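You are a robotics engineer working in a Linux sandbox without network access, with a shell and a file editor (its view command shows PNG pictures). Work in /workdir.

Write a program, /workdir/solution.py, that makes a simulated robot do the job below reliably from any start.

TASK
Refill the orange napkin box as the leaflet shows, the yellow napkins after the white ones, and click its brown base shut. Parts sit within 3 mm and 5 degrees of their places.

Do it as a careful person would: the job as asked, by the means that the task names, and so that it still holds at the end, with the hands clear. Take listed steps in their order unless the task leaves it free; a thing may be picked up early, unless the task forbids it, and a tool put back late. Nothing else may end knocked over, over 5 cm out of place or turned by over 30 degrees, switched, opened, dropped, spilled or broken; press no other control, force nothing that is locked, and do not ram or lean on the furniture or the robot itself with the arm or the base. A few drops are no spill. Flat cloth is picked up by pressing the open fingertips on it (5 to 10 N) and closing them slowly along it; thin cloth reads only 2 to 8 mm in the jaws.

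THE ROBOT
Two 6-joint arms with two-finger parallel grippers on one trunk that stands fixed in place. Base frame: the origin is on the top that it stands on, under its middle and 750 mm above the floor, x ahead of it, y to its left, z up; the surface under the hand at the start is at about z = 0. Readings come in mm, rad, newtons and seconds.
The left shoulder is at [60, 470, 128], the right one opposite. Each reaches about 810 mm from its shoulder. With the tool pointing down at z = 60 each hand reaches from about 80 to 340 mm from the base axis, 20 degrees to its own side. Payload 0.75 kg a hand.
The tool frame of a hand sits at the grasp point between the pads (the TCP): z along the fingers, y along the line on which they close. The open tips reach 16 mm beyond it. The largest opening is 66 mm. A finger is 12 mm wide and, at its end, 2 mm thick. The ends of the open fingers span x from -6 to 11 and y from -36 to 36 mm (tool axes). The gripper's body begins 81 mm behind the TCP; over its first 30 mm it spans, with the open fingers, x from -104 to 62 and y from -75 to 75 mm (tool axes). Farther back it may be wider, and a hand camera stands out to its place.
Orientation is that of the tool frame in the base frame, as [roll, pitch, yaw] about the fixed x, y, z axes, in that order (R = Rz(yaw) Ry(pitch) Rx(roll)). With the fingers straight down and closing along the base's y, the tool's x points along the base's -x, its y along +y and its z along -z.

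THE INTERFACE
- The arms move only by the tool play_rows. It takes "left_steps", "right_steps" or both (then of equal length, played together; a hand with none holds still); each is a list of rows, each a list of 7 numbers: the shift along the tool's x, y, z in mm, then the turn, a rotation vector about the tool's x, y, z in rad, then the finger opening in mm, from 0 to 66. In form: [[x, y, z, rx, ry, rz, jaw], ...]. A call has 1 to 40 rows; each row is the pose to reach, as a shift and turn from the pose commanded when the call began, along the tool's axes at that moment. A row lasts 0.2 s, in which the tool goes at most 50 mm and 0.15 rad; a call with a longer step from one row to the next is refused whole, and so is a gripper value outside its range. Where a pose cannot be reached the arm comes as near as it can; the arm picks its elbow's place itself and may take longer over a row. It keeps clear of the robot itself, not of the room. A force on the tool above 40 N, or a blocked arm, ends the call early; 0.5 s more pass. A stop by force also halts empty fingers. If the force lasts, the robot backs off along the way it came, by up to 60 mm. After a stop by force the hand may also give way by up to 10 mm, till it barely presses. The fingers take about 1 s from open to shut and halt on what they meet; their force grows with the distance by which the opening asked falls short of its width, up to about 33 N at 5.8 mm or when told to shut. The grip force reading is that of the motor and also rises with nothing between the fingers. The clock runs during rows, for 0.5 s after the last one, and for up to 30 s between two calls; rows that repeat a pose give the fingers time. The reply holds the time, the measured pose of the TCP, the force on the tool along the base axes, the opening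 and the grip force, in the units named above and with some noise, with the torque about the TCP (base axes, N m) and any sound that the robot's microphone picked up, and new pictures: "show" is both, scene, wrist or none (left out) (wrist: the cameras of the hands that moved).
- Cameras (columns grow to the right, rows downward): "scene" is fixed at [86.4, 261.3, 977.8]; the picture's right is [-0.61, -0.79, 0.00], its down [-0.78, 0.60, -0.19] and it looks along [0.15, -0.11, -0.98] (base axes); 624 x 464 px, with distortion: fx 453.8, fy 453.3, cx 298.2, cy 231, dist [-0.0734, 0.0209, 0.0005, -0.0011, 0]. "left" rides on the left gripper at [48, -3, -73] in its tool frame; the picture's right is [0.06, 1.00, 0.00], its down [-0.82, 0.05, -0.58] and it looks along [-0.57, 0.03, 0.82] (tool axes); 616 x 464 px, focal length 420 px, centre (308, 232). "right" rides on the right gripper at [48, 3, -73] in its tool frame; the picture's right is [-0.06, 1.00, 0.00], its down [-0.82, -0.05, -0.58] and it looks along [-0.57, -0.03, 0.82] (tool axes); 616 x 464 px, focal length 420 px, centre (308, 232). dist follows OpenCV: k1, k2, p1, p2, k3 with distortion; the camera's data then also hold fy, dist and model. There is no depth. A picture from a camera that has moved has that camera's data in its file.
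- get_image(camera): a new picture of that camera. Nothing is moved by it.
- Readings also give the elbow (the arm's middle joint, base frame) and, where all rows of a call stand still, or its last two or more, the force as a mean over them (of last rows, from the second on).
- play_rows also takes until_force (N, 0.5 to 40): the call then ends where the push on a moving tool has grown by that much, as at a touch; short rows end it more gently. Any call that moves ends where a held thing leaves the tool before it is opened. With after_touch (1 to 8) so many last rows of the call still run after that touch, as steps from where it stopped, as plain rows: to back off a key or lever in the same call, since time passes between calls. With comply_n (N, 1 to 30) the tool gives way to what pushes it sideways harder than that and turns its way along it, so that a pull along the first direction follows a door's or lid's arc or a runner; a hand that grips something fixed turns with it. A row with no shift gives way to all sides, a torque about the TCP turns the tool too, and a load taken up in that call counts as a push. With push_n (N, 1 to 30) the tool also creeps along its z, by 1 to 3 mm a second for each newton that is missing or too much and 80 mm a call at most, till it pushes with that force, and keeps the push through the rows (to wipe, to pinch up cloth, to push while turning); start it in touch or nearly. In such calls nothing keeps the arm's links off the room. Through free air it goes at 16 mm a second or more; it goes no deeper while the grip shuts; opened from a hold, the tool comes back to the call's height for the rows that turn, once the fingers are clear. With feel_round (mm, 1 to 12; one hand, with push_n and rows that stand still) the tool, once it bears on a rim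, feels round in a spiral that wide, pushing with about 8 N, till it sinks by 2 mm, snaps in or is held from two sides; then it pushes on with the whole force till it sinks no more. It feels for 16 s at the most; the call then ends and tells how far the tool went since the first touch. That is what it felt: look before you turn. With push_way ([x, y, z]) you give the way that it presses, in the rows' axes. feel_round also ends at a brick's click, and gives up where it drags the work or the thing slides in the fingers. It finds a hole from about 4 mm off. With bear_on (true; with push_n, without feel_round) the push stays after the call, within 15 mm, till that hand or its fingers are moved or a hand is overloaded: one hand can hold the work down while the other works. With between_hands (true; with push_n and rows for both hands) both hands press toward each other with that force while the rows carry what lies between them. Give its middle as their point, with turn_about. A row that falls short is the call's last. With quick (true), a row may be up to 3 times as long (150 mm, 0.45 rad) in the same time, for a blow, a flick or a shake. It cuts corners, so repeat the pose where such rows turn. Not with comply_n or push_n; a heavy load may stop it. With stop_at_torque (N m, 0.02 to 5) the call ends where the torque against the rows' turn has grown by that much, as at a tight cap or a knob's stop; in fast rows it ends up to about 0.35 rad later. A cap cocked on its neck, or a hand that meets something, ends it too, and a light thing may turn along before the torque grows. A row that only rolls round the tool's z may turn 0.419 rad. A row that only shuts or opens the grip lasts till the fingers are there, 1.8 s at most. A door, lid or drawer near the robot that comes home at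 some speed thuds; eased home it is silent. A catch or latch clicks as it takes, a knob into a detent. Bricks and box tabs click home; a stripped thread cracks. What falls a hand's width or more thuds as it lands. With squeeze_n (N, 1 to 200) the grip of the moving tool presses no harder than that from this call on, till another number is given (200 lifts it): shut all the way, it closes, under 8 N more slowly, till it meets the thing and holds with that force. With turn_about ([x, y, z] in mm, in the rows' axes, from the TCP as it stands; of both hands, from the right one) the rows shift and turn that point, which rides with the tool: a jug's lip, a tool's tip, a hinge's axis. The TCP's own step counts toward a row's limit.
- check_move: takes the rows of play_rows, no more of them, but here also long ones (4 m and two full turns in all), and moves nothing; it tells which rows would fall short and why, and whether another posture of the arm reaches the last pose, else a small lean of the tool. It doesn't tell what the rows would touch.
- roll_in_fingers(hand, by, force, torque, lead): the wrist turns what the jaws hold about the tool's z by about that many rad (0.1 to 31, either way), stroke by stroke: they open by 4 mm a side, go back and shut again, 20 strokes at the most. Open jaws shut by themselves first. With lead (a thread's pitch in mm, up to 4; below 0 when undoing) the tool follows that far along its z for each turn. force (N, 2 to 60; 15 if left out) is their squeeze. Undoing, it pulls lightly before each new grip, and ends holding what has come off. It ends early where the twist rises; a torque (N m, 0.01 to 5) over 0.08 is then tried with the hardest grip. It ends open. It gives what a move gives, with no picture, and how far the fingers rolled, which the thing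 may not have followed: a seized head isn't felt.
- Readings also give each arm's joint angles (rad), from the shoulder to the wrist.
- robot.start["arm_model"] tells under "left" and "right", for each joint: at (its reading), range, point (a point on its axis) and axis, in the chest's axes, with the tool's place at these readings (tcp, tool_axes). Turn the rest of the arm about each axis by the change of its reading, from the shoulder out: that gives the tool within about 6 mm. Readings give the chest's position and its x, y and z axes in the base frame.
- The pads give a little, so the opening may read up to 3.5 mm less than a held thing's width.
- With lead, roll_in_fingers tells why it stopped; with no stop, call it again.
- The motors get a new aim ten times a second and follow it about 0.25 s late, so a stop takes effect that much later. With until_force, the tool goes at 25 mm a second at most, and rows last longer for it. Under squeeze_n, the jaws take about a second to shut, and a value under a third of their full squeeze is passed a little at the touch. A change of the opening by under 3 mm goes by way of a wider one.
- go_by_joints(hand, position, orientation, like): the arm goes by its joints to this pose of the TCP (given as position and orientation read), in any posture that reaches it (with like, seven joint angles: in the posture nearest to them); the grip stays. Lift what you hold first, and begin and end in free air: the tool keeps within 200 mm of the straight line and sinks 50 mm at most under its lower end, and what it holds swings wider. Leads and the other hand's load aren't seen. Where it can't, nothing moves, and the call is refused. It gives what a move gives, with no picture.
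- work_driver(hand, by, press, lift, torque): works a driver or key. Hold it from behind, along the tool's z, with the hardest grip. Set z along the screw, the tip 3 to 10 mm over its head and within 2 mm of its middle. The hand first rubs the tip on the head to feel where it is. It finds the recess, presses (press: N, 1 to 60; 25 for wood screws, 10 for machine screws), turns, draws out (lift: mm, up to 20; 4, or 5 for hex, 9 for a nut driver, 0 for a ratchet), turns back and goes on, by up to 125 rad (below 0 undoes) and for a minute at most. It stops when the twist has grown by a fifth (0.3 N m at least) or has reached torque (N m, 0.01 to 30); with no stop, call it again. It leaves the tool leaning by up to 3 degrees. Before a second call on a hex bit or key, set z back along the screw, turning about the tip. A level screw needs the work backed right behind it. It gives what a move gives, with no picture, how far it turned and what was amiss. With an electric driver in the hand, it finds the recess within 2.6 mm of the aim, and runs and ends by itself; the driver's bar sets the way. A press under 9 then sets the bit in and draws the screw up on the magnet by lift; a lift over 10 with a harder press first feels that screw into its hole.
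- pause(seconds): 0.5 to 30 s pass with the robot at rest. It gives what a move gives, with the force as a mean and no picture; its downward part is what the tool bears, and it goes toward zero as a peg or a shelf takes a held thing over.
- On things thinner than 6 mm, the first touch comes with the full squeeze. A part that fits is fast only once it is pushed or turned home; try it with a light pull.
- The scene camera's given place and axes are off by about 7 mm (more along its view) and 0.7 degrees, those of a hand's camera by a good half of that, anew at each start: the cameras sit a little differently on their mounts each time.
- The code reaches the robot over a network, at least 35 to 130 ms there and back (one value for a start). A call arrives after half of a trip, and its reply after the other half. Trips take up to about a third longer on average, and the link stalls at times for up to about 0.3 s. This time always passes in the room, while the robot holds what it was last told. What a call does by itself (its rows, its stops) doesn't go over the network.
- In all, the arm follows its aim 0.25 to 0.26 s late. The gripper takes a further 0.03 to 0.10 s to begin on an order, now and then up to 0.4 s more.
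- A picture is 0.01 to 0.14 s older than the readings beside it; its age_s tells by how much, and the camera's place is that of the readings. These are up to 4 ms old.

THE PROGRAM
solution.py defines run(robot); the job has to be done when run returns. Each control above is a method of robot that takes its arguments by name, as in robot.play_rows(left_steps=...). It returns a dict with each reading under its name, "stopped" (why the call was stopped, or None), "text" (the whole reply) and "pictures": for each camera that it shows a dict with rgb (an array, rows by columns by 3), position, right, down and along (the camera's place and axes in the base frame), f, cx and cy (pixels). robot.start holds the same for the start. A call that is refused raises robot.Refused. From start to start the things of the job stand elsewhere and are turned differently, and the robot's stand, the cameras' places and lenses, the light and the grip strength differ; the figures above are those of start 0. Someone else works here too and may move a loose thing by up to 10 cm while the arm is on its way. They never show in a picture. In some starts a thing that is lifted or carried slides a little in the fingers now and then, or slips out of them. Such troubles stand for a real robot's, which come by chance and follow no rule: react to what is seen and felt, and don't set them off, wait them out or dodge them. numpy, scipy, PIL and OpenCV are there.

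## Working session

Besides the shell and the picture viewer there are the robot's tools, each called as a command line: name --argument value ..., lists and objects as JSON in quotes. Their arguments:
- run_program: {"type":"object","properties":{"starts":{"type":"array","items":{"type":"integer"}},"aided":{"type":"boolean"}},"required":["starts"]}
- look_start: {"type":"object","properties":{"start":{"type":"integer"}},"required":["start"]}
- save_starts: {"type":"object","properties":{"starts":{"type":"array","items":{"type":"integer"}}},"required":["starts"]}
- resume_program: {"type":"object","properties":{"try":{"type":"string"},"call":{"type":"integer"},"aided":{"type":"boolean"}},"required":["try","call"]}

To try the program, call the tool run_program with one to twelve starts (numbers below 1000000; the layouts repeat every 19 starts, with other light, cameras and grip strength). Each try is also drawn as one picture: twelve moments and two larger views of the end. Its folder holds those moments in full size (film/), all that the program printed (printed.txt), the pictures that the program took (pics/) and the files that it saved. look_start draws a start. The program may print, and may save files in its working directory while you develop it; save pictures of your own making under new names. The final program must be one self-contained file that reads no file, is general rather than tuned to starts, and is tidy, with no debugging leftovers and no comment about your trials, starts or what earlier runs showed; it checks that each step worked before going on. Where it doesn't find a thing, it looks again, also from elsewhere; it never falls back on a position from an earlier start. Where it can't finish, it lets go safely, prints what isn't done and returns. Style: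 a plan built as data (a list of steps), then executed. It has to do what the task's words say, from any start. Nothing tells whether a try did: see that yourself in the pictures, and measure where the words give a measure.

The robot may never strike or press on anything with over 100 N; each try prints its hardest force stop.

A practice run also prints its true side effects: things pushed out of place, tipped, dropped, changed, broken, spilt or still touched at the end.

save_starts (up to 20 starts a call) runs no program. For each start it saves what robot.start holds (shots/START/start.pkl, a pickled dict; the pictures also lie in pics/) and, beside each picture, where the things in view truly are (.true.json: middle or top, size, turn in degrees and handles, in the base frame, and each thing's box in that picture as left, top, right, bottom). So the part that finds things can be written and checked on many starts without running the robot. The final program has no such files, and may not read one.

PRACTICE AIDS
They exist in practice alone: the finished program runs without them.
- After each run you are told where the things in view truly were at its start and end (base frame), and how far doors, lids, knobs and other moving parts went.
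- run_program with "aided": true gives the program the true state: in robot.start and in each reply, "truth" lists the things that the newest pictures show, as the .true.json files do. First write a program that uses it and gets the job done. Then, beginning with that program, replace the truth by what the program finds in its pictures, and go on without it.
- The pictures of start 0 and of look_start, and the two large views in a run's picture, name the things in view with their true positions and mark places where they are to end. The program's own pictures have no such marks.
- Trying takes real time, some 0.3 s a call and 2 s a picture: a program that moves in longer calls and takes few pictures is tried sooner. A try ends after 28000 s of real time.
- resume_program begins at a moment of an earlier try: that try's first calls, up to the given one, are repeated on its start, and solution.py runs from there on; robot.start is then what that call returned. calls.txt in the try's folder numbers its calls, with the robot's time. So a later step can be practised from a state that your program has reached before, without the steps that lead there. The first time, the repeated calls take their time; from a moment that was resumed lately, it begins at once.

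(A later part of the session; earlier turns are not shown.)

```bash
cd /workdir && cat src/30_things.py src/40_arm.py src/45_routes.py
```

```text
# ---------------------------------------------------------------- the things of the job

RIM, INSIDE, FLOOR = 60.0, 55.5, 2.5    # box: height, half its inner width, its floor's thickness
WAD_HALF, WAD_THICK = 52.5, 14.0
BOARD, PEDESTAL = 8.0, 38.0             # heights on which the lifter and the base's flange lie
FLANGE, SKIRT, SKIRT_DEPTH = 59.5, 55.0, 8.0
RING, RING_TOP = 22.5, 14.3
RACK_MIDDLE, RACK_HALF = np.array([284, 0, 25]), np.array([70, 42, 25])     # from the pedestal's foot
RACK = [(RACK_MIDDLE - RACK_HALF, RACK_MIDDLE + RACK_HALF * [1, 1, .5])]
STANDING = pose(axes(X, -Z), Z * 61) @ shift(z=-WAD_THICK / 2)      # a wad in the rack: its own x points down

BOX = Shape('orange').block(58, 0, RIM, top=.35, bottom=1.7, corner=3.1).ridges(55.6, range(-52, 53, 4), RIM, -1)
BOX_WALLS = [((-58, -58, 0), (-57, 58, RIM + 1)), ((57, -58, 0), (58, 58, RIM + 1)),
             ((-58, -58, 0), (58, -57, RIM + 1)), ((-58, 57, 0), (58, 58, RIM + 1))]
LIFTER = (Shape('dark').block(52, 0, 2, top=.3, kind=CREASE)
          .circle(Z * RING_TOP, RING, 36, RIDGE).circle(Z * RING_TOP, 19.7, 36, RIDGE, -1)
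          .ridges(.8, range(27, 64, 4), 5, 1, np.pi / 4).ridges(-.8, range(27, 64, 4), 5, -1, np.pi / 4)
          .block(18, 2, RING_TOP - .5))
BASE = Shape('brown').block(FLANGE, 0, 3.5, top=.7, bottom=.7).block(SKIRT, -SKIRT_DEPTH, 0, bottom=.4)
for foot in range(4):
    BASE.circle(heading((foot + .5) * np.pi / 2) * 62.3 + Z * 5, 8, 16, SPOT)

# The inner face of a fully open finger, in the tool's frame.
FINGER = np.array([[17.1, 53.4, -26], [9.4, 33, 16.5], [-.8, 33, 16.3], [-16.4, 37.2, -26]])


def finger_outlines(eye):
    shape = Shape('dark')
    for corners in (FINGER, FINGER * [1, -1, 1]):
        for a, b in zip(corners, corners[1:]):
            for point in a + np.linspace(.08, .92, int(np.linalg.norm(b - a) / 1.2))[:, None] * (b - a):
                sight = unit(eye - point)
                out = unit(np.cross(b - a, sight))
                out *= np.sign(out @ (point - corners.mean(0)))
                shape.add(point, unit(b - a), unit(out + sight), unit(out - sight), kind=CREASE)
    return shape


def finger_mask(view):
    mask = np.zeros((view.height, view.width), np.uint8)
    for corners in (FINGER, FINGER * [1, -1, 1]):
        uv = view.project(corners)
        uv[[0, 3]] = uv[[1, 2]] + unit(uv[[0, 3]] - uv[[1, 2]]) * 900
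        cv2.fillPoly(mask, [uv.round().astype(np.int32)], 1)
    return cv2.dilate(mask, np.ones((9, 9))) > 0


# ---------------------------------------------------------------- the arms

# Points on the outside of a hand, in the tool's frame: fingertips, rail, camera mounts and wrist.
HAND = np.array([[4, y, 16] for y in (-35, 35)]
                + [[x, y, z] for x in (-35, 0, 35) for y in (-75, 0, 75) for z in (-81, -111)]
                + [[x, y, z] for x in (-104, 62) for y in (-25, 25) for z in (-81, -135)]
                + [[x, y, z] for x in (-35, 35) for y in (-35, 35) for z in (-170, -225)], float)

TIPS = shift(4.3, 0, 16.4)      # the middle between the fingertips

RUN_UP = np.array([8, 16, 16, 10, 10, 10]) / 1000           # turns after which the joints slide evenly
SOFTNESS = np.array([5, 3.5, 3.5, 15, 15, 15]) / 1000       # rad for each N m


def hand_blocks(width):
    """Blocks that enclose the hand at that opening, in the tool's frame."""
    blocks = [((-104, -75, -140), (62, 75, -81))]
    for x, out, low, high in (((-8, 16), 13, -10, 18), ((-22, 24), 31, -81, -10)):
        near, far = width / 2 - 2, width / 2 + out
        blocks += [((x[0], near, low), (x[1], far, high)), ((x[0], -far, low), (x[1], -near, high))]
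    return blocks


class Chain:
    """An arm's six joints. `offsets` are the joints' reading errors, as far as they turn the tool."""

    def __init__(self, start, hand):
        model = start['arm_model'][hand]
        chest = pose(np.transpose(start['chest axes']), start['chest position'])
        self.used = np.any(model['axis'], axis=1)
        self.zero = np.array(model['at'])[self.used]
        self.low, self.high = np.array(model['range'])[self.used].T
        self.axis = unit(np.array(model['axis'])[self.used] @ chest[:3, :3].T)
        self.point = place(chest, model['point'])[self.used]
        tip = chest @ pose(np.transpose(model['tool_axes']), model['tcp'])
        self.tip = pose(Rotation.from_matrix(tip[:3, :3]).as_matrix(), tip[:3, 3])
        self.offsets = np.zeros(6)

    def forward(self, q):
        """The tool's pose as it reads, and the joints' axes and places."""
        R, p, axis, point = np.eye(3), np.zeros(3), np.zeros((6, 3)), np.zeros((6, 3))
        for k, angle in enumerate(q - self.zero):
            axis[k], point[k] = R @ self.axis[k], R @ self.point[k] + p
            R = R @ turn(self.axis[k] * angle)
            p = point[k] - R @ self.point[k]
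        return pose(R, p) @ self.tip, axis, point

    def tool(self, q, true=True):
        T, axis, point = self.forward(q)
        sweep = np.cross(axis, T[:3, 3] - point)
        if true:
            turned, axis, _ = self.forward(q + self.offsets)
            T[:3, :3] = turned[:3, :3]
        return T, np.hstack([sweep, axis]).T

    def solve(self, T, q, true=True, limited=True):
        """Joint angles near q that give the pose, and by how many mm they miss it."""
        scale, slack = np.repeat([1.0, 200.0], 3), np.repeat([-.03, -.03 if limited else 9], 3)
        for _ in range(30):
            reached, J = self.tool(q, true)
            miss = gap(T, reached) * scale
            if np.linalg.norm(miss) < .05:
                break
            J = J * scale[:, None]
            step = np.linalg.solve(J.T @ J + 16 * np.eye(6), J.T @ miss)
            q = np.clip(q + step / max(1, np.abs(step).max() / .5), self.low - slack, self.high + slack)
        return q, np.linalg.norm(miss)

    def posture(self, T):
        """Joint angles for a pose. The wrist is always bent the same way, so it never passes its straight posture."""
        wrist = T[:3, 3] - 200 * T[:3, 2] - self.point[1]
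        q = np.array([np.arctan2(wrist[1], wrist[0]) * np.sign(self.axis[0, 2]), 0, 1.5, 0, .8, 0])
        q[5] = turn_of(self.forward(q)[0][:3, :3].T @ T[:3, :3])[2] * np.sign(self.axis[5] @ self.tip[:3, 2])
        q = self.solve(T, q, limited=False)[0]
        if q[4] < 0:
            q = q * [1, 1, 1, 1, -1, 1] + np.array([0, 0, 0, 1, 0, 1]) * np.pi
        return self.solve(T, np.clip((q + np.pi) % (2 * np.pi) - np.pi, self.low, self.high))[0]

    def levers(self, q):
        """The lever of the hand's weight about each joint, in units of 100 mm."""
        T, axis, point = self.forward(q)
        return np.cross(axis, place(T, (-10, 0, -100)) - point)[:, 2] / 100


class Drag:
    """How far each joint's command must lead it: sag under the hand's weight, and friction. Learnt on the way."""

    def __init__(self, chain):
        self.chain = chain
        self.terms = np.array([[0, 0, 3, 0], [8, 6.5, 5, 2.6], [-7, 0, 2, 1.2],
                               [0, 7, 1.5, 2], [0, 10, 3, 0], [0, 0, 2.5, 0]]) / 1000
        self.doubt = np.array([np.diag(np.square(np.array(d) / 1000)) for d in (
            [1, 0, 1, 0], [4, 1.5, 3, .7], [4, 1, 2, .5], [2, 3, 1, 1], [2, 3, 1, 1], [2, 0, 1, 0])])

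    def factors(self, q, way):
        lever = self.chain.levers(q)
        return np.column_stack([np.ones(6), lever, way, way * np.abs(lever)])

    def lead(self, q, way=np.zeros(6)):
        return (self.terms * self.factors(q, way)).sum(1)

    def learn(self, q, lead, way):
        for k in np.flatnonzero(way):
            P, H = self.doubt[k], self.factors(q, way)[k]
            P[0, 0] += 1e-6
            gain = P @ H / (H @ P @ H + 1.5e-6)
            self.terms[k] += gain * (lead[k] - H @ self.terms[k])
            P -= np.outer(gain, H @ P)


class Arm:
    """One arm with its hand and camera. It drives each joint past its friction to make it arrive."""

    def __init__(self, robot, hand):
        self.robot, self.hand, self.chain = robot, hand, Chain(robot.start, hand)
        self.jaw, self.heard = 66.0, ''
        self.offset_doubt = np.diag(np.square(np.array([1, 1, 1, 3, 2, 3]) * DEG))
        self.drag = Drag(self.chain)
        self.take(robot.start)
        self.command = self.reading
        self.fit_camera(robot.start['pictures'][hand])

    def take(self, reply):
        self.reply = reply
        self.heard += ' '.join(line for line in reply['text'].splitlines() if line.startswith('heard'))
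        self.reading = pose(Rotation.from_euler('xyz', reply[self.hand + '_orientation']).as_matrix(),
                            reply[self.hand + '_position'])
        joints = np.array(reply[self.hand + '_joint angles'])[self.chain.used]
        self.q = self.chain.solve(self.reading, joints, true=False)[0]
        self.width = reply[self.hand + '_grip_width']

    @property
    def tool(self):
        return self.chain.tool(self.q)[0]

    def body(self, q, load=()):
        """Points on the hand, on what it carries (tool frame) and along the forearm."""
        T, _, joints = self.chain.forward(q)
        return np.vstack([place(T, np.vstack([HAND, *load])), np.linspace(joints[2], joints[4], 6)])

    def fit_camera(self, picture):
        """Find where the camera sits on the hand from the outline of the open fingers."""
        view = View(picture)
        view.pose = self.seat = inv(self.reading) @ view.pose
        fit = locate(view, finger_outlines(view.eye), [shift(x, 0, z) for x in (-6, 0, 6) for z in range(-15, 16, 3)],
                     40, [5, 5, 5, .003, .003, .003], tries=16)
        dbg(self.hand, 'fingers', fit.share, d6(gap(fit.T, np.eye(4))))  #D
        view.pose = self.mount = inv(fit.T) @ view.pose if fit.share > .3 else view.pose
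        self.grey, self.mask = view.grey, finger_mask(view)

    def view(self):
        """A new picture. A resting arm creeps, so its posture is read afresh from the camera's place."""
        view = View(self.robot.get_image(camera=self.hand)['pictures'][self.hand], self.grey)
        self.q = self.chain.solve(view.pose @ inv(self.seat), self.q, true=False)[0]
        view.pose, view.mask = self.tool @ self.mount, self.mask
        return view

    def learn_turn(self, seen, true, doubt):
        """A thing was seen at one pose and truly stands turned like the other: correct the joint offsets."""
        in_tool, J = inv(self.tool) @ seen, self.chain.tool(self.q)[1][3:]
        P = self.offset_doubt + np.eye(6) * (.2 * DEG) ** 2
        gain = P @ J.T @ np.linalg.inv(J @ P @ J.T + np.diag(np.square(doubt)))
        self.chain.offsets = self.chain.offsets + gain @ gap(true, seen)[3:]
        self.offset_doubt = P - gain @ J @ P
        return self.tool @ in_tool

    def play(self, poses, jaws):
        """Send commanded poses as rows."""
        for first in range(0, len(poses), 40):
            steps = [inv(self.command) @ T for T in poses[first:first + 40]]
            rows = [np.r_[S[:3, 3], turn_of(S[:3, :3]), jaw].tolist() for S, jaw in zip(steps, jaws[first:])]
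            self.take(self.robot.play_rows(**{self.hand + '_steps': rows}))
            self.command, self.jaw = poses[first + len(rows) - 1], rows[-1][6]
            self.check()

    def check(self):
        if self.reply['stopped']:
            self.command = self.reading
            self.drag.doubt[:, 0, 0] += 1e-4
            raise Trouble(f'the {self.hand} arm was stopped: {self.reply["stopped"]}')

    def follow(self, path, jaw=None, pace=1.0, free=True):
        """Run along a list of joint angles, then leave the motors at the middle of their friction."""
        knots = np.array([self.q] + list(path))
        tips = [self.chain.forward(q)[0] for q in knots]
        spans = [gap(B, A) for A, B in zip(tips, tips[1:])]
        cost = np.cumsum([0] + [max(np.linalg.norm(d[:3]) / 26, np.linalg.norm(d[3:]) / .08,
                                    np.abs(dq).max() / .15, .8) for d, dq in zip(spans, np.diff(knots, axis=0))])
        rows = cost[-1] / pace
        ramp = min(3.0, max(rows, 1.0))
        times = np.linspace(0, 1, int(np.ceil(rows + ramp)) * 2 + 1)[1::2]
        speed = np.minimum(np.minimum(times, 1 - times) * len(times) / ramp, 1)
        joints = np.array([np.interp(np.cumsum(speed) / speed.sum() * cost[-1], cost, k) for k in knots.T]).T
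        ways, way, turned, run = [], np.zeros(6), self.q, self.q
        for q in joints:
            moved = np.abs(q - turned) > .0008
            run = np.where(moved & (np.sign(q - turned) != way), turned, run)
            way, turned = np.where(moved, np.sign(q - turned), way), np.where(moved, q, turned)
            ways.append(way)
        sent = [q + self.drag.lead(q, way) for q, way in zip(joints, ways[1:] + ways[-1:])]
        poses = []
        for q in sent + sent[-1:] * 2 + [joints[-1] + self.drag.lead(joints[-1])]:
            poses += between(poses[-1] if poses else self.command, self.chain.forward(q)[0], 48, .14)
        jaws = np.interp(range(1, len(poses) + 1), [0, len(sent)], [self.jaw, self.jaw if jaw is None else jaw])
        self.play(poses, jaws)
        if np.linalg.norm(gap(self.reading, tips[-1])[:3]) > 25:
            raise Trouble(f'the {self.hand} arm fell short')
        if free:
            self.drag.learn(self.q, sent[-1] - self.q, way * (np.abs(joints[-1] - run) > .7 * RUN_UP))

    def line(self, *targets):
        """Joint angles along straight lines through these poses."""
        path, q, at = [], self.q, self.tool
        for target in targets:
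            for T in between(at, target, 15, .06):
                q, miss = self.chain.solve(T, q)
                if miss > 6:
                    raise Trouble(f'the {self.hand} arm cannot reach {T[:3, 3].round()}')
                path.append(q)
            at = target
        return path

    def move(self, *targets, **options):
        self.follow(self.line(*targets), **options)
        dbg('  moved', self.hand, d6(gap(self.tool, targets[-1])))  #D

    def settle(self, T, within=np.inf, jaw=None):
        """Arrive at a pose in free air as exactly as the joints allow: each takes a short run-up from above."""
        for _ in range(3):
            path = self.line(T)
            down = np.linalg.lstsq(self.chain.tool(path[-1])[1], [0, 0, -1, 0, 0, 0], rcond=1e-5)[0]
            run_up = RUN_UP * np.where(down < -2e-4, -1, 1)
            self.follow(path[:-2] + [path[-1] - run_up, path[-1] - run_up, path[-1]], jaw)
            dbg('  settled', self.hand, d6(gap(self.tool, T)))  #D
            if np.linalg.norm(gap(self.tool, T)[:3]) < within:
                return

    def swing(self, q, splits=2):
        """Go to a posture by the joints, in free air."""
        sent, like = q + self.drag.lead(q, np.sign(q - self.q) * (np.abs(q - self.q) > .01)), np.zeros(7)
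        T, like[self.chain.used] = self.chain.forward(sent)[0], sent
        try:
            self.take(self.robot.go_by_joints(
                hand=self.hand, position=T[:3, 3].tolist(), like=like.tolist(),
                orientation=Rotation.from_matrix(T[:3, :3]).as_euler('xyz').tolist()))
        except self.robot.Refused as refusal:
            dbg('  refused', refusal)  #D
            if not splits:
                raise Trouble(f'the {self.hand} arm finds no way: {refusal}')
            self.swing((self.q + q) / 2, splits - 1)
            return self.swing(q, splits - 1)
        self.command = T
        dbg('  swing', self.hand, (self.q / DEG).round(), (self.q - q) * 1000, self.reply['time_s'])  #D
        self.check()

    def rest(self):
        """Command the pose in which the arm stands. A slip that stopped the last call may stop this one too."""
        try:
            self.swing(self.q)
        except Trouble:
            self.swing(self.q)

    def wind_up(self):
        """How far the soft joints are wound up for each newton with which the fingertips lean straight down."""
        T, J = self.chain.tool(self.q)
        return SOFTNESS * (J.T @ np.r_[-Z, np.cross(T[:3, :3] @ TIPS[:3, 3], -Z)]) / 1000

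    def press(self, force):
        target = self.chain.forward(self.q + self.drag.lead(self.q) + force * self.wind_up())[0]
        poses = between(self.command, target, 4, .02) + [target] * 2
        self.play(poses, [self.jaw] * len(poses))

    def grip(self, jaw):
        self.play([self.command] * 2, [jaw] * 2)


def between(A, B, step, angle):
    """Evenly spaced poses from A (left out) to B."""
    d = gap(B, A)
    count = int(max(np.linalg.norm(d[:3]) / step, np.linalg.norm(d[3:]) / angle)) + 1
    return [nudged(A, d * k / count) for k in range(1, count + 1)]



# ---------------------------------------------------------------- postures and routes

def looking(target, azimuth, elevation, distance):
    """The tool pose from which its camera sees the target from that direction and distance."""
    ahead, pitch = heading(azimuth), elevation + 35 * DEG
    sight = ahead * np.cos(elevation) - Z * np.sin(elevation)
    R = axes(ahead * np.cos(pitch) - Z * np.sin(pitch), -ahead * np.sin(pitch) - Z * np.cos(pitch))
    return pose(R, target - sight * (distance - 87))


class Room:
    """What stands about the arms. `board` is the refill board's frame: at its pedestal, x toward the rack."""

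    def __init__(self, board):
        self.board = board

    def crowding(self, points, other):
        """By how many mm these points come too near the trunk, the leaflet, the rack or the other arm."""
        x, y, z = points.T
        off_rack = np.maximum(np.abs(place(inv(self.board), points) - RACK_MIDDLE) - RACK_HALF, 0)
        return max(0, 105 - np.hypot(x, y).min(), (x - self.board[0, 3] - 80 - .5 * z).max(),
                   25 - np.linalg.norm(off_rack[2:], axis=1).min(),
                   75 - np.linalg.norm(points[:, None] - other, axis=2).min(initial=np.inf))

    def rate(self, arm, poses, other=np.zeros((0, 3))):
        """A cost for passing through the poses, low where the arm is at ease and has room; and its first posture."""
        cost = 0
        first = q = arm.chain.posture(poses[0])
        for T in poses:
            before, (q, miss) = q, arm.chain.solve(T, q)
            limit = np.minimum(q - arm.chain.low, arm.chain.high - q).min()
            cost = max(cost, miss + 12 * max(0, .5 - q[4]) + 8 * max(0, .4 - limit) + 2 * max(0, .9 - q[2])
                       + self.crowding(arm.body(q), other) / 6 + np.abs(q - before).max())
        return cost, first

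    def go(self, arm, options, other, height=150):
        """Travel to the first pose of the easiest list of poses; earlier lists are preferred."""
        rated = [(*self.rate(arm, poses, other), poses[0]) for poses in options]
        cost, q, T = rated[np.argmin([cost + .2 * k + .3 * np.abs(q - arm.q).max()
                                      for k, (cost, q, _) in enumerate(rated)])]
        dbg('go', arm.hand, cost, (q / DEG).round())  #D
        if cost > 15:
            raise Trouble(f'the {arm.hand} arm cannot get there')
        self.travel(arm, T, q, other, height)

    def travel(self, arm, T, q, other, height, load=()):
        """Go to pose T in a posture near q, with hand and load above that height on the way."""
        routes = []
        for extra in (0, 40, 90):
            first, last = (arm.chain.solve(shift(z=max(0, height + extra - arm.body(k, load)[:, 2].min()))
                                           @ arm.chain.tool(k)[0], k)[0] for k in (arm.q, arm.chain.solve(T, q)[0]))
            for lean in (0, .25, .5):
                via = (first + last) / 2 - lean * np.eye(6)[1]
                bodies = [arm.body(k, load) for k in np.vstack([np.linspace(first, via, 8), np.linspace(via, last, 8)])]
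                cost = sum(max(0, height - 8 - b[:, 2].min()) + self.crowding(b, other) for b in bodies)
                routes.append((cost + extra / 5 + 30 * lean, first, [via, last] if lean else [last]))
        cost, first, stops = min(routes, key=lambda route: route[0])
        dbg('  route', cost, len(stops))  #D
        if np.abs(first - arm.q).max() > .01:
            arm.follow(np.linspace(arm.q, first, 4)[1:])
        for stop in stops:
            arm.swing(stop)
        arm.settle(T)
```

```bash
cd /workdir && cat src/50_job.py
```

```text
# ---------------------------------------------------------------- the job

class Job:
    """What is known of the scene, and the skills that all the steps share."""

    def __init__(self, robot):
        self.robot = robot
        self.left, self.right = Arm(robot, 'left'), Arm(robot, 'right')
        self.room = self.box = None
        self.grip = None        # the left tool in the carried part's frame, as planned
        self.held = None        # the carried part in the left tool's frame, as seen
        self.way_back = None    # how to put the carried part down where it was
        self.setbacks = 0       # in the current step; each one changes the side from which the box is watched

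    def others(self, arm):
        other = self.left if arm is self.right else self.right
        return other.body(other.q)

    def holding(self, part):
        return self.left.jaw == 0 and abs(self.left.width - part.width) < 4.5

    # ------------------------------------------------------------ looking

    def look_at(self, arm, target, elevation=55 * DEG):
        """Bring the open hand to where its camera has a point in view."""
        azimuth = np.arctan2(*(target - arm.chain.point[0])[1::-1])
        self.room.go(arm, [[looking(target, azimuth + a * DEG, e, 300)]
                           for e in (elevation, elevation - 15 * DEG) for a in (0, 30, -30)], self.others(arm))
        if arm.jaw not in (0, 66):
            arm.grip(66)

    def park(self, arm):
        """Move a hand out of the other's way and out of the scene camera's view of the work."""
        side = np.sign(arm.chain.point[0, 1])
        self.room.go(arm, [[looking(np.array([380, 430 * side, 60]), 0, 55 * DEG, 330)]], self.others(arm))

    def from_above(self, shape, z, picture=None):
        """The pose of a level thing as the scene camera has it, roughly."""
        picture = picture or self.robot.get_image(camera='scene')['pictures']['scene']
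        return levelled(hunt(View(picture), shape, np.array([280, 50, z]), (200, 360), [99, 99, 3, .01, .01, .2]).T)

    def sight(self, arm, shape, T, yaw_doubt=1.0):
        """Find a level thing near pose T with a hand's camera, and correct that arm's joint offsets by it."""
        view = arm.view()
        fit = locate(view, shape, around(T, (-15, 0, 15), (-8, 0, 8), (-4, 4)), 130, [40, 40, 25, .1, .1, .2])
        if fit.share < .65:
            fit = max(fit, hunt(view, shape, T[:3, 3], (110, 110), [60, 60, 15, .1, .1, .2]), key=lambda f: f.merit)
        dbg('sight', arm.hand, fit.share, fit.count, d6(gap(fit.T, T)))  #D
        if fit.merit < .42:
            return None
        seen = squared_to(fit.T, yaw_of(T))
        if shape is LIFTER:
            return seen
        moved = np.linalg.norm(gap(seen, T)[:3]) > 45 or abs(gap(seen, T)[5]) > 10 * DEG
        return levelled(arm.learn_turn(seen, levelled(T), [.3 * DEG, .3 * DEG, 1.0 if moved else yaw_doubt]))

    def search(self, arm, shape, T, name, yaw_doubt=1.0):
        """Look for a thing where it should be, then where the scene camera suggests, then round about."""
        for aside in ((0, 0), None, (-70, 70), (70, 70), (70, -70), (-70, -70)):
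            if aside is None:
                self.park(self.right)
                self.park(self.left)
            spot = self.from_above(shape, T[2, 3]) if aside is None else shift(*aside) @ T
            self.look_at(arm, spot[:3, 3] + 20 * Z)
            found = self.sight(arm, shape, spot, yaw_doubt if aside == (0, 0) else 1.0)
            if found is not None:
                return found
        raise Trouble(f'the {name} is not to be seen')

    def survey(self):
        picture = None if self.setbacks else self.robot.start['pictures']['scene']
        box, base = self.from_above(BOX, 0, picture), squared_to(self.from_above(BASE, PEDESTAL, picture), np.pi / 2)
        self.room = Room(shift(z=-base[2, 3]) @ base)
        for arm in (self.left, self.right):
            arm.rest()
        self.box = self.search(self.right, BOX, box, 'orange box', .8 * DEG)
        base = squared_to(self.search(self.left, BASE, base, 'brown base', .8 * DEG), np.pi / 2)
        self.room.board = shift(z=-PEDESTAL) @ base
        dbg('offsets', self.left.chain.offsets / DEG, self.right.chain.offsets / DEG)  #D

    def post(self, other):
        """Post the right camera across the box from the left hand, turned so that its fingers reach the box too."""
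        turns = np.roll([0, 20, -20, 40, -40, 60, -60], -(self.setbacks % 3)) * DEG
        views = [looking(place(self.box, RIM * Z), yaw_of(self.box) + np.pi + a, e * DEG, 280)
                 for e in (48, 36) for a in turns]
        self.room.go(self.right, [[T] for T in views], other)
        if self.right.jaw < 66:
            self.right.grip(66)
        box = self.sight(self.right, BOX, self.box)
        if box is None or np.linalg.norm(gap(box, self.box)[:3] * [1, 1, 0]) > 35 or abs(gap(box, self.box)[5]) > .2:
            raise Trouble('the box is no longer where it was')
        self.box = box

    def watch(self, part):
        """The carried part's pose in the box's frame, as the right camera sees the two."""
        view = self.right.view()
        guess = self.left.tool @ self.held
        hand = hand_blocks(part.width), guess @ self.grip
        box = locate(view, BOX, around(self.box, yaws=(-3, 0, 3)), 50, [15, 15, .2, .003, .003, .1],
                     [(part.shape.solids, guess), hand], tries=2)
        hiding, doubt = [(BOX_WALLS, box.T), hand], [15, 15, 15, .1, .1, .1]
        fit = locate(view, part.shape, around(guess, (-12, 0, 12), (-4, 0, 4), (-2, 2)), 70, doubt, hiding)
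        # Down in the box too little shows to tell the depth, so there the arm's reading gives the height.
        seen, sunk = inv(box.T) @ fit.T, (inv(box.T) @ guess)[2, 3] < RIM - 8
        kept = locate(view, part.shape, [guess], 24, [1.2, 1.2, .1 if sunk else 1.2, .01, .01, .03], hiding)
        if kept.merit > fit.merit - .06 or not part.possible(seen) or (sunk and fit.T[2, 3] < guess[2, 3] + 6):
            fit = kept
        if fit.share < .45:
            slid = [hand[1] @ TIPS @ spin(Y, a * DEG) @ inv(TIPS) @ inv(self.grip) for a in range(-24, 25, 6)]
            other = locate(view, part.shape, [T for S in slid for T in around(S, (-12, 0, 12))], 70, doubt, hiding, 6)
            fit = other if other.merit > fit.merit and part.possible(inv(box.T) @ other.T) else fit
        dbg('  watch', box.share, box.count, d6(gap(box.T, self.box)), '|', fit.share, fit.count, d6(gap(fit.T, guess)))  #D
        if box.share < .4 or fit.share < .35 or not self.holding(part):
            raise Trouble(f'lost sight of the {part.name} or the box')
        self.box, self.held = box.T, inv(self.left.tool) @ fit.T
        return inv(self.box) @ fit.T

    def measure(self, part):
        """The pose, in the box's frame, of a part that lies in or on the box; None if it is not there."""
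        view = self.right.view()
        home = shift(z=part.floor)
        loose = [15, 15, 15, .02, .02, .1]
        box = locate(view, BOX, around(self.box, (-8, 0, 8), (-3, 0, 3)), 50, loose,
                     [(part.shape.solids, self.box @ home)], tries=2).T
        fit = locate(view, part.shape, [box @ home], 12, part.play, [(BOX_WALLS, box)])
        if fit.share < .8:
            askew = locate(view, part.shape, [box @ T for T in part.askew], 44, [9, 9, 9, .1, .1, .1],
                           [(BOX_WALLS, box)])
            fit = askew if askew.merit > fit.merit + .1 and part.possible(inv(box) @ askew.T) else fit
        box = refine(view, BOX, box, loose, [(part.shape.solids, fit.T)], reaches=(4, 3, 2, 2))
        dbg('MEASURE', box.share, fit.share, fit.count, d6(gap(inv(box.T) @ fit.T, home)), 'box moved', d6(gap(box.T, self.box)))  #D
        dbg_truth('wad', 'lifter', 'brown')  #D
        if box.share < .4:
            raise Trouble('the box is no longer where it was')
        self.box = box.T
        seen = squared_to(inv(box.T) @ fit.T, 0)
        return seen if fit.share > .55 and seen[2, 3] > part.floor - WAD_THICK / 2 else None

    # ------------------------------------------------------------ carrying a part into the box

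    def choose(self, part, grips, sources=()):
        """The easiest grip and side of the box. Gives the part's pose at the pick and the postures at both ends."""
        plans = []
        for grip, penalty in grips:
            picks = [(*self.room.rate(self.left, part.way_out(T @ grip)), T) for T in sources]
            for box in (T for T in quarters(self.box) if T[1, 0] < .4):
                cost, last = self.room.rate(self.left, [box @ T @ grip for T in part.way_in])
                plans += [(penalty + cost + more + .4 * np.abs(last - first).max(), grip, box, source, first, last)
                          for more, first, source in picks or [(0, self.left.q, None)]]
        cost, self.grip, self.box, source, first, last = min(plans, key=lambda plan: plan[0])
        dbg('choose', cost, (first / DEG).round(), (last / DEG).round(), 'side', yaw_of(self.box) / DEG)  #D
        if cost > 20:
            raise Trouble(f'the left arm cannot bring the {part.name} to the box')
        return source, first, last

    def peek(self, part, source, q):
        """A close look at a part, with the hand turned as it will grip."""
        self.room.travel(self.left, part.way_out(source @ self.grip)[0], q, self.others(self.left), part.clear)
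        return self.left.view()

    def pinch(self, part, approach, lift):
        """Shut the fingers on a part and lift it."""
        self.left.grip(0)
        dbg('width', self.left.width)  #D
        if not self.holding(part):
            self.left.grip(part.gape)
            self.left.move(approach)
            raise Trouble(f'the fingers missed the {part.name}')
        part.touched = True
        self.held, self.way_back = inv(self.grip), (part, self.left.q, self.left.tool, approach, lift)
        self.left.move(*lift)

    def tool_for(self, goal):
        """The left tool's pose that puts the carried part at that pose in the box's frame."""
        return self.box @ goal @ inv(self.held)

    def steer(self, part, goal, within):
        for _ in range(5):
            self.left.settle(self.tool_for(goal))
            miss = gap(self.watch(part), goal)
            dbg('steer miss', d6(miss))  #D
            if np.linalg.norm(miss * [.7, 1, .4, 40, 40, 40]) < within:
                return
        if np.linalg.norm(miss[:2]) > 2.5 * within:
            raise Trouble(f'the {part.name} does not come to rest over the box')

    def lower(self, part, mouth, rest, within):
        """Lower the part into the box; where it arrives off its place, lift it and aim again."""
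        self.steer(part, mouth, 1.8)
        for attempt in range(6):
            self.left.move(self.tool_for(rest), free=False, pace=.5)
            held, seen = self.held, self.watch(part)
            miss = gap(seen, rest)
            dbg('rest miss', d6(miss))  #D
            if miss[2] > 8:
                self.held = held
                self.left.move(self.tool_for(mouth), free=False)
                self.steer(part, mouth, 1.5)
            elif np.linalg.norm(miss[:2] / within) < 1 + .25 * attempt or attempt == 5:
                return seen
            else:
                self.left.move(self.tool_for(shift(z=10) @ rest), free=False, pace=.5)
        raise Trouble(f'the {part.name} does not go down into the box')

    def load(self, part):
        """Bring a part to its place in the box, from wherever an earlier attempt has left it."""
        left = self.left
        if not self.holding(part) and part.touched:
            self.post(self.others(self.right))
            if self.measure(part) is not None:
                return part.straighten(self)
        if self.holding(part):
            source, first, last = self.choose(part, [(self.grip, 0)])
        else:
            if left.jaw < 66:
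                left.grip(66)
            source, first, last = self.choose(part, part.grips, part.find(self))
        self.post(np.vstack([left.body(last, place(inv(self.grip), part.corners)), left.body(first)]))
        if source is not None:
            part.pick(self, source, first)
        self.room.travel(left, self.tool_for(part.way_in[0]), last, self.others(left), part.clear,
                         place(self.held, part.corners))
        self.watch(part)
        part.insert(self)
        part.straighten(self)

    # ------------------------------------------------------------ the right hand's touches

    def touch(self, start, act):
        """Bring the shut right fingertips over a point of the box, do something there, and go back to watch."""
        right, post = self.right, self.right.tool
        if self.room.crowding(self.left.body(self.left.q), place(self.box, TOUCH_SPACE)):
            self.park(self.left)

        def tips(point):
            return pose(post[:3, :3], place(self.box, point)) @ inv(TIPS)
        above = tips(np.r_[start[:2], RIM + 60])
        right.move(above, jaw=5)
        right.settle(tips(start), 2)
        act(right, tips)
        right.move(pose(post[:3, :3], np.r_[right.tool[:2, 3], above[2, 3]]), free=False)
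        right.settle(post, jaw=66)

    def dab(self, at, by, depth):
        """Drag what lies at a point along by that much, under a light touch."""
        def act(right, tips):
            give = right.chain.tool(right.q)[1][:3] @ right.wind_up()
            lean = shift(*give * depth / -give[2])
            right.move(tips(at), lean @ tips(at), free=False)
            dbg('  dab', by, lean[:3, 3], right.reply['right_contact_force'])  #D
            right.move(lean @ tips(at + by), tips(at + by), tips(at + by + 12 * Z), free=False, pace=.6)
        self.touch(at + 10 * Z, act)

    def shove(self, side, start, end, height):
        """Push inward from one side of the box, between two distances from its middle."""
        def act(right, tips):
            right.move(tips(side * start + height * Z))
            right.move(tips(side * end + height * Z), free=False, pace=.3)
            right.move(tips(side * (end + 8) + (height + 3) * Z), free=False)
        self.touch(side * start + (height + 23) * Z, act)

    def click(self, base):
        """Press the base's middle, harder each time, till it snaps."""
        def act(right, tips):
            right.move(tips((RIM + 1) * Z), free=False, pace=.5)
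            for force in (16, 23, 30):
                right.press(force)
                dbg('  press', force, right.reply['right_contact_force'], d6(gap(right.tool, tips((RIM + 3.5) * Z))))  #D
                if 'snap' in right.heard and force > 20:
                    break
        if self.setbacks:
            self.post(self.others(self.right))
            base.straighten(self)
        self.touch((RIM + 16) * Z, act)
        seen = self.measure(base)
        if seen is None or not base.home(seen, 0) or ('snap' not in self.right.heard and seen[2, 3] > RIM + .5):
            raise Trouble('the base did not snap in')

    # ------------------------------------------------------------ setbacks, and the end

    def rise(self):
        """Lift both hands out of the work; an empty one first draws back along its fingers."""
        for arm in (self.right, self.left):
            arm.rest()
            T = arm.tool
            if T[2, 3] < 150:
                T = T @ shift(z=-25) if arm is self.left and arm.jaw else T
                arm.move(T, shift(z=min(80, 165 - T[2, 3])) @ T, free=False)

    def recover(self):
        self.rise()
        if self.box is not None:
            self.park(self.left)
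            self.box = squared_to(self.search(self.right, BOX, levelled(self.box), 'orange box'), yaw_of(self.box))

    def let_go(self):
        """Put a part that is still in the hand back where it came from."""
        self.rise()
        if self.way_back and self.holding(self.way_back[0]):
            part, q, grasp, approach, lift = self.way_back
            self.room.travel(self.left, lift[-1], q, self.others(self.left), part.clear, place(self.held, part.corners))
            self.left.move(*lift[-2::-1], grasp, free=False)
            self.left.grip(part.gape)
            self.left.move(approach)
            self.rise()

    def withdraw(self):
        self.park(self.left)
        self.park(self.right)


TOUCH_SPACE = np.array([[x, y, z] for x in (-190, -90, 0) for y in (-110, 0, 110) for z in (100, 200, 300)])
```

```bash
cd /workdir && cat src/60_parts.py src/70_plan.py
```

```text
# ---------------------------------------------------------------- the parts

def pinches(at, leans, penalty):
    """Grips from the side on a flat part's edge: the tool in the part's frame, and how much worse each is."""
    return [(shift(*at) @ spin(Z, lean * DEG) @ pose(axes(X, side * Y)) @ inv(TIPS), penalty * abs(lean) / 20)
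            for lean in leans for side in (1, -1)]


class Part:
    """A square part whose underside is to lie at height `floor` in the box.

    `way_in` are its poses in the box's frame from hovering to letting go, `way_out` gives the tool's poses
    from the close look to the grasp. `width` is the jaws' reading on it, `gape` their opening beside it,
    `clear` the height at which it travels, and `knob` where it can be shoved: how far out and how high.
    """
    play = [5, 5, .3, .01, .01, .1]     # how far it may be off when it lies flat
    slack = 2.0                         # how far off the middle it is left alone

    def __init__(self, name, shape, floor, half, thick):
        self.name, self.shape, self.floor, self.half, self.thick = name, shape, floor, half, thick
        self.touched = False
        self.corners = [[x, y, z] for x in (-half, half) for y in (-half, half) for z in (0, thick)]
        self.askew = [shift(z=RIM)] + [T @ shift(INSIDE - 6, 0, floor) @ spin(Y, a * DEG) @ shift(x=-half)
                                       for T in quarters(np.eye(4)) for a in (8, 16, 24, 32)]

    def possible(self, seen):
        """Whether the part can be there without sticking in the box's walls or in what lies below it."""
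        sunk = np.array([p for p in place(seen, self.corners) if p[2] < RIM - 5]).reshape(-1, 3)
        return (np.abs(sunk[:, :2]) < INSIDE + 4).all() and (sunk[:, 2] > self.floor + self.corners[0][2] - 5).all()

    def flat(self, seen):
        return tilt_of(seen) < 3 * DEG and abs(seen[2, 3] - self.floor) < 3

    def home(self, seen, attempt):
        return self.flat(seen) and np.linalg.norm(seen[:2, 3]) < self.slack + .15 * attempt

    def centre(self, job, seen, attempt):
        job.dab(place(seen, self.thick * Z), seen[:3, 3] * [-1, -1, 0], 3.5 + .5 * attempt)

    def nudge(self, job, seen, side, attempt):
        """Bring the part toward the middle, or shove it off the rim on that side."""
        edge, (reach, height) = place(seen, side * self.half), self.knob
        if self.flat(seen):
            self.centre(job, seen, attempt)
        elif edge[2] < RIM - 4:
            job.dab(place(seen, side * 12 + self.thick * Z), -2 * side, 4 + attempt)
        else:
            face = place(seen, side * reach + height * Z)
            job.shove(side, side @ face + 14, side @ (face - edge) + INSIDE + 1 - attempt, max(face[2], RIM + 4))

    def straighten(self, job):
        """Nudge the part till it lies flat in the middle of the box."""
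        for attempt in range(6):
            seen = job.measure(self)
            if seen is None:
                raise Trouble(f'the {self.name} is not in the box')
            if self.home(seen, attempt):
                return
            if attempt < 5:
                self.nudge(job, seen, max((X, -X, Y, -Y), key=lambda side: side @ place(seen, -40 * Z)), attempt)
        raise Trouble(f'the {self.name} does not lie flat in the middle of the box')


class Wad(Part):
    """Pinched by its top edge in the rack, stood aslant at the box's far wall and let down on the lower finger."""
    width, gape, clear, knob = 12.7, 36, 130, (WAD_HALF, 5)
    grips = pinches((19 - WAD_HALF, 0, WAD_THICK / 2), (0, 20, -20), .6)

    def __init__(self, tone, layer):
        # In the box only the top face is lit; in the rack the whole outline shows.
        top = Shape(tone).block(WAD_HALF - .3, 0, WAD_THICK, top=.7, kind=CREASE)
        super().__init__(tone + ' wad', top, FLOOR + layer * WAD_THICK, WAD_HALF, WAD_THICK)
        self.outline = Shape('pale' if tone == 'white' else tone).block(WAD_HALF, 0, WAD_THICK, .7, .7, .7)
        slope, from_wall, self.slack = ((40, 13, 1.6), (31, 9, 1.8), (23, 6, 2.1))[layer]
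        self.rest, self.last = shift(z=1.5) @ self.leaning(50, 13), self.leaning(slope, from_wall)
        self.way_in = [shift(z=RIM + 25 - self.floor) @ self.rest, self.rest]

    def leaning(self, slope, from_wall):
        return shift(INSIDE - from_wall, -.35, self.floor) @ spin(Y, slope * DEG) @ shift(x=-WAD_HALF)

    def way_out(self, grasp):
        return [grasp @ shift(55, 0, -108), grasp]

    def find(self, job):
        board = job.room.board
        for aside in (0, -60, 60):
            job.look_at(job.left, place(board, RACK_MIDDLE + [aside, 0, 60]), 65 * DEG)
            slots = [board @ shift(RACK_MIDDLE[0] + x) @ STANDING for x in range(-96, 97, 12)]
            fit = locate(job.left.view(), self.outline, slots, 40, [20, 20, 6, .02, .02, .1], [(RACK, board)], 6)
            dbg('rack', fit.share, fit.count, place(inv(board), place(fit.T, Z * 7)))  #D
            if fit.share > .35:
                slot = level(*place(fit.T, WAD_THICK / 2 * Z)[:2], 0, yaw_of(board))
                return [T @ STANDING for T in quarters(slot)[::2]]
        raise Trouble(f'no {self.name} stands in the rack')

    def pick(self, job, source, q):
        fit = locate(job.peek(self, source, q), self.outline, around(source, (-8, 0, 8), (-4, 0, 4)), 45,
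                     [15, 15, 6, .01, .01, .1], [(RACK, job.room.board)])
        dbg('wad', fit.share, fit.count, d6(gap(fit.T, source)))  #D
        if fit.share < .35:
            raise Trouble(f'the {self.name} is no longer where it was')
        grasp = fit.T @ job.grip
        job.left.settle(shift(z=31) @ grasp, 3, jaw=self.gape)
        job.left.move(grasp)
        job.pinch(self, shift(z=31) @ grasp, [shift(z=120) @ grasp])

    def insert(self, job):
        seen = job.lower(self, shift(z=RIM + 3 - self.floor) @ self.rest, self.rest, [2, .7])
        # The finger stays steeper than the wad, so drawing it out does not drag the wad onto the rim.
        left, back, edge = job.left, -(job.box @ self.rest)[:3, 0], -WAD_HALF * X
        down = place(self.last, edge) - place(seen, edge) + seen[:3, 2] * (40 - self.width) / 2
        T = shift(*job.box[:3, :3] @ (down * [1, 0, 1])) @ left.tool
        left.grip(40)
        left.move(T, pace=.4, free=False)
        left.move(shift(*back * 32) @ T, pace=.5, free=False)
        left.move(shift(*back * 75) @ T)


class Lifter(Part):
    """Pinched by its ring and set down level."""
    width, gape, clear, knob = 44, 64, 85, (RING, 8)
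    grips = [(shift(z=6.5) @ spin(Z, yaw * DEG) @ spin(Y, -lean * DEG) @ pose(axes(-Z, -X)) @ inv(TIPS),
              abs(yaw) / 50 + abs(lean - 25) / 12) for lean in (25, 12, 38, 50) for yaw in (0, 22, -22)]

    def __init__(self):
        super().__init__('lifter plate', LIFTER, FLOOR + 3 * WAD_THICK, 52, 2)
        self.way_in = [shift(z=RIM + 25), shift(z=self.floor + 1)]

    def way_out(self, grasp):
        return [grasp @ shift(24, 0, -64), grasp]

    def find(self, job):
        return quarters(job.search(job.left, LIFTER, job.room.board @ shift(135, 0, BOARD), self.name))

    def pick(self, job, source, q):
        fit = locate(job.peek(self, source, q), LIFTER, around(source, (-5, 0, 5), (-3, 0, 3)), 50,
                     [15, 15, 6, .05, .05, .1])
        dbg('lifter', fit.share, fit.count, d6(gap(fit.T, source)))  #D
        if fit.share < .4:
            raise Trouble(f'the {self.name} is no longer where it was')
        grasp, board = fit.T @ job.grip, job.room.board
        job.left.settle(shift(z=22) @ grasp, 2.5)
        job.left.move(grasp)
        away = board[:3, 0] * max(0, 145 - place(inv(board), fit.T[:3, 3])[0])      # from under the base
        job.pinch(self, shift(z=22) @ grasp, [shift(*step) @ grasp for step in (8 * Z, away + 8 * Z, away + 70 * Z)])

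    def insert(self, job):
        job.lower(self, shift(z=RIM + 7), self.way_in[1], [1.3, 1.3])
        left = job.left
        left.grip(self.gape)
        T, homeward = left.tool, unit((left.chain.point[0] - left.tool[:3, 3]) * [1, 1, 0])
        left.move(shift(z=30) @ T, pace=.6)
        left.move(shift(*homeward * 80 + 65 * Z) @ T)

    def centre(self, job, seen, attempt):
        """Push the ring from within: a dab would drag the wads along."""
        off = seen[:3, 3] * [1, 1, 0]
        job.shove(unit(off), np.linalg.norm(off), -12 - .6 * attempt, self.floor + 8)


class Base(Part):
    """Pinched by an edge, hooked into the box's far corner aslant, let down on the rim and shoved home."""
    width, gape, clear = 11, 66, 90
    slope, depth = 20 * DEG, 13
    grips = pinches((depth - FLANGE, 0, -2.2), (0, 20, -20), 1)
    play = [5, 5, 5, .1, .1, .1]

    def __init__(self):
        super().__init__('brown base', BASE, RIM, FLANGE, 3.5)
        self.way_in = [self.hooked(-4, -3, 30, 4), self.hooked(0, 0, -4, 0), self.hooked(-45, 0, -21, 0)]
        self.corners = [[x, y, -SKIRT_DEPTH] for x, y, _ in self.corners]
        self.askew = [shift(z=RIM + 8)] + [T @ shift(z=RIM + 4.5) @ spin(Y, a * DEG)
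                                           for T in quarters(np.eye(4)) for a in (4.5, 9)]

    def hooked(self, x, y, z, roll):
        """The base aslant, with its skirt's far left corner that far from the box's inner corner at the rim."""
        return (shift(INSIDE + x, INSIDE + y, RIM + z) @ spin(X, -roll * DEG) @ spin(Y, self.slope)
                @ shift(-SKIRT, -SKIRT, SKIRT_DEPTH))

    def tipped(self, T):
        """From its pose on the pedestal, the base's pose once the lower finger has tipped it up."""
        return (T @ shift(self.depth - 2 - FLANGE, 0, -SKIRT_DEPTH - 5) @ spin(Y, self.slope)
                @ shift(FLANGE - self.depth, 0, 35.2))

    def way_out(self, grasp):
        return [shift(z=45) @ grasp @ shift(55, 0, -50), grasp]

    def find(self, job):
        return [self.tipped(T) for T in quarters(job.search(job.left, BASE, job.room.board @ shift(z=PEDESTAL), self.name))]

    def pick(self, job, source, q):
        left, lying = job.left, source @ inv(self.tipped(np.eye(4)))
        fit = locate(job.peek(self, source, q), BASE, around(lying, (-8, 0, 8), (-4, 0, 4), (-2, 2)), 70,
                     [20, 20, 10, .05, .05, .1])
        dbg('base', fit.share, fit.count, d6(gap(fit.T, lying)))  #D
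        if fit.share < .45:
            raise Trouble(f'the {self.name} is no longer where it was')
        lying = levelled(left.learn_turn(fit.T, lying, [.3 * DEG, .3 * DEG, 1]))
        grasp = self.tipped(lying) @ job.grip
        approach = shift(*lying[:3, 0] * -28) @ grasp
        left.settle(approach, 2.5)
        left.move(grasp)
        job.pinch(self, approach, [shift(z=70) @ grasp])

    def insert(self, job):
        left = job.left
        job.steer(self, self.hooked(-5, -3, 8, 4), 1.8)
        for goal in ((-5, -3, -4, 4), (-5, 1.5, -4, 4), (-5, 0, -4, 0), (-.5, 0, -4, 0)):
            left.move(job.tool_for(self.hooked(*goal)), free=False)
            miss = gap(job.watch(self), self.hooked(*goal))
            dbg('hook', d6(miss))  #D
        # The skirt catches on the lower finger: draw both back till the finger can sink beside the box.
        left.grip(56)
        T, back = left.tool, -job.box[:3, 0]
        left.move(shift(*back * 19) @ T, pace=.4, free=False)
        left.move(shift(*back * 19 - 17 * Z) @ T, pace=.4, jaw=62, free=False)
        left.move(shift(*back * 45 - 17 * Z) @ T, pace=.4, free=False)
        left.move(shift(*back * 60 + 60 * Z) @ T)

    def home(self, seen, attempt):
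        return np.abs(seen[:2, 3]).max() < 2 and seen[2, 3] < RIM + 3 and tilt_of(seen) < 2 * DEG

    def nudge(self, job, seen, side, attempt):
        """Shove the base from the side where it overhangs, so that its skirt drops into the box."""
        job.shove(side, FLANGE + 14 + max(0, side @ seen[:3, 3]), FLANGE + 5.5 - attempt, RIM + 1)


# ---------------------------------------------------------------- the plan

def make_plan():
    """The steps in the leaflet's order: what each is to achieve, the skill that does it, and on which part."""
    base = Base()
    return [
        ('find the orange box and the refill board', Job.survey),
        ('lay the first white wad in the box', Job.load, Wad('white', 0)),
        ('lay the second white wad in the box', Job.load, Wad('white', 1)),
        ('lay the yellow wad in the box', Job.load, Wad('yellow', 2)),
        ('lay the lifter plate on the wads', Job.load, Lifter()),
        ('set the brown base on the box', Job.load, base),
        ('click the base shut', Job.click, base),
        ('move the hands clear', Job.withdraw),
    ]


def attempt(job, goal, skill, *parts):
    """Carry out one step, starting afresh from what is seen after each setback."""
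    for job.setbacks in range(ATTEMPTS):
        try:
            if job.setbacks:
                job.recover()
            dbg('STEP', goal)  #D
            skill(job, *parts)
            return True
        except (Trouble, job.robot.Refused) as trouble:
            dbg('TROUBLE', trouble)  #D
            print(f'{goal}: {trouble}')
    return False


def run(robot):
    job, plan = Job(robot), make_plan()
    for done, step in enumerate(plan):
        if not attempt(job, *step):
            try:
                job.let_go()
            except (Trouble, robot.Refused) as trouble:
                print(f'could not clear the hands: {trouble}')
            print('Not done:', '; '.join(step[0] for step in plan[done:]))
            return
    print('The box is refilled and its base is shut.')


ATTEMPTS = 4
```

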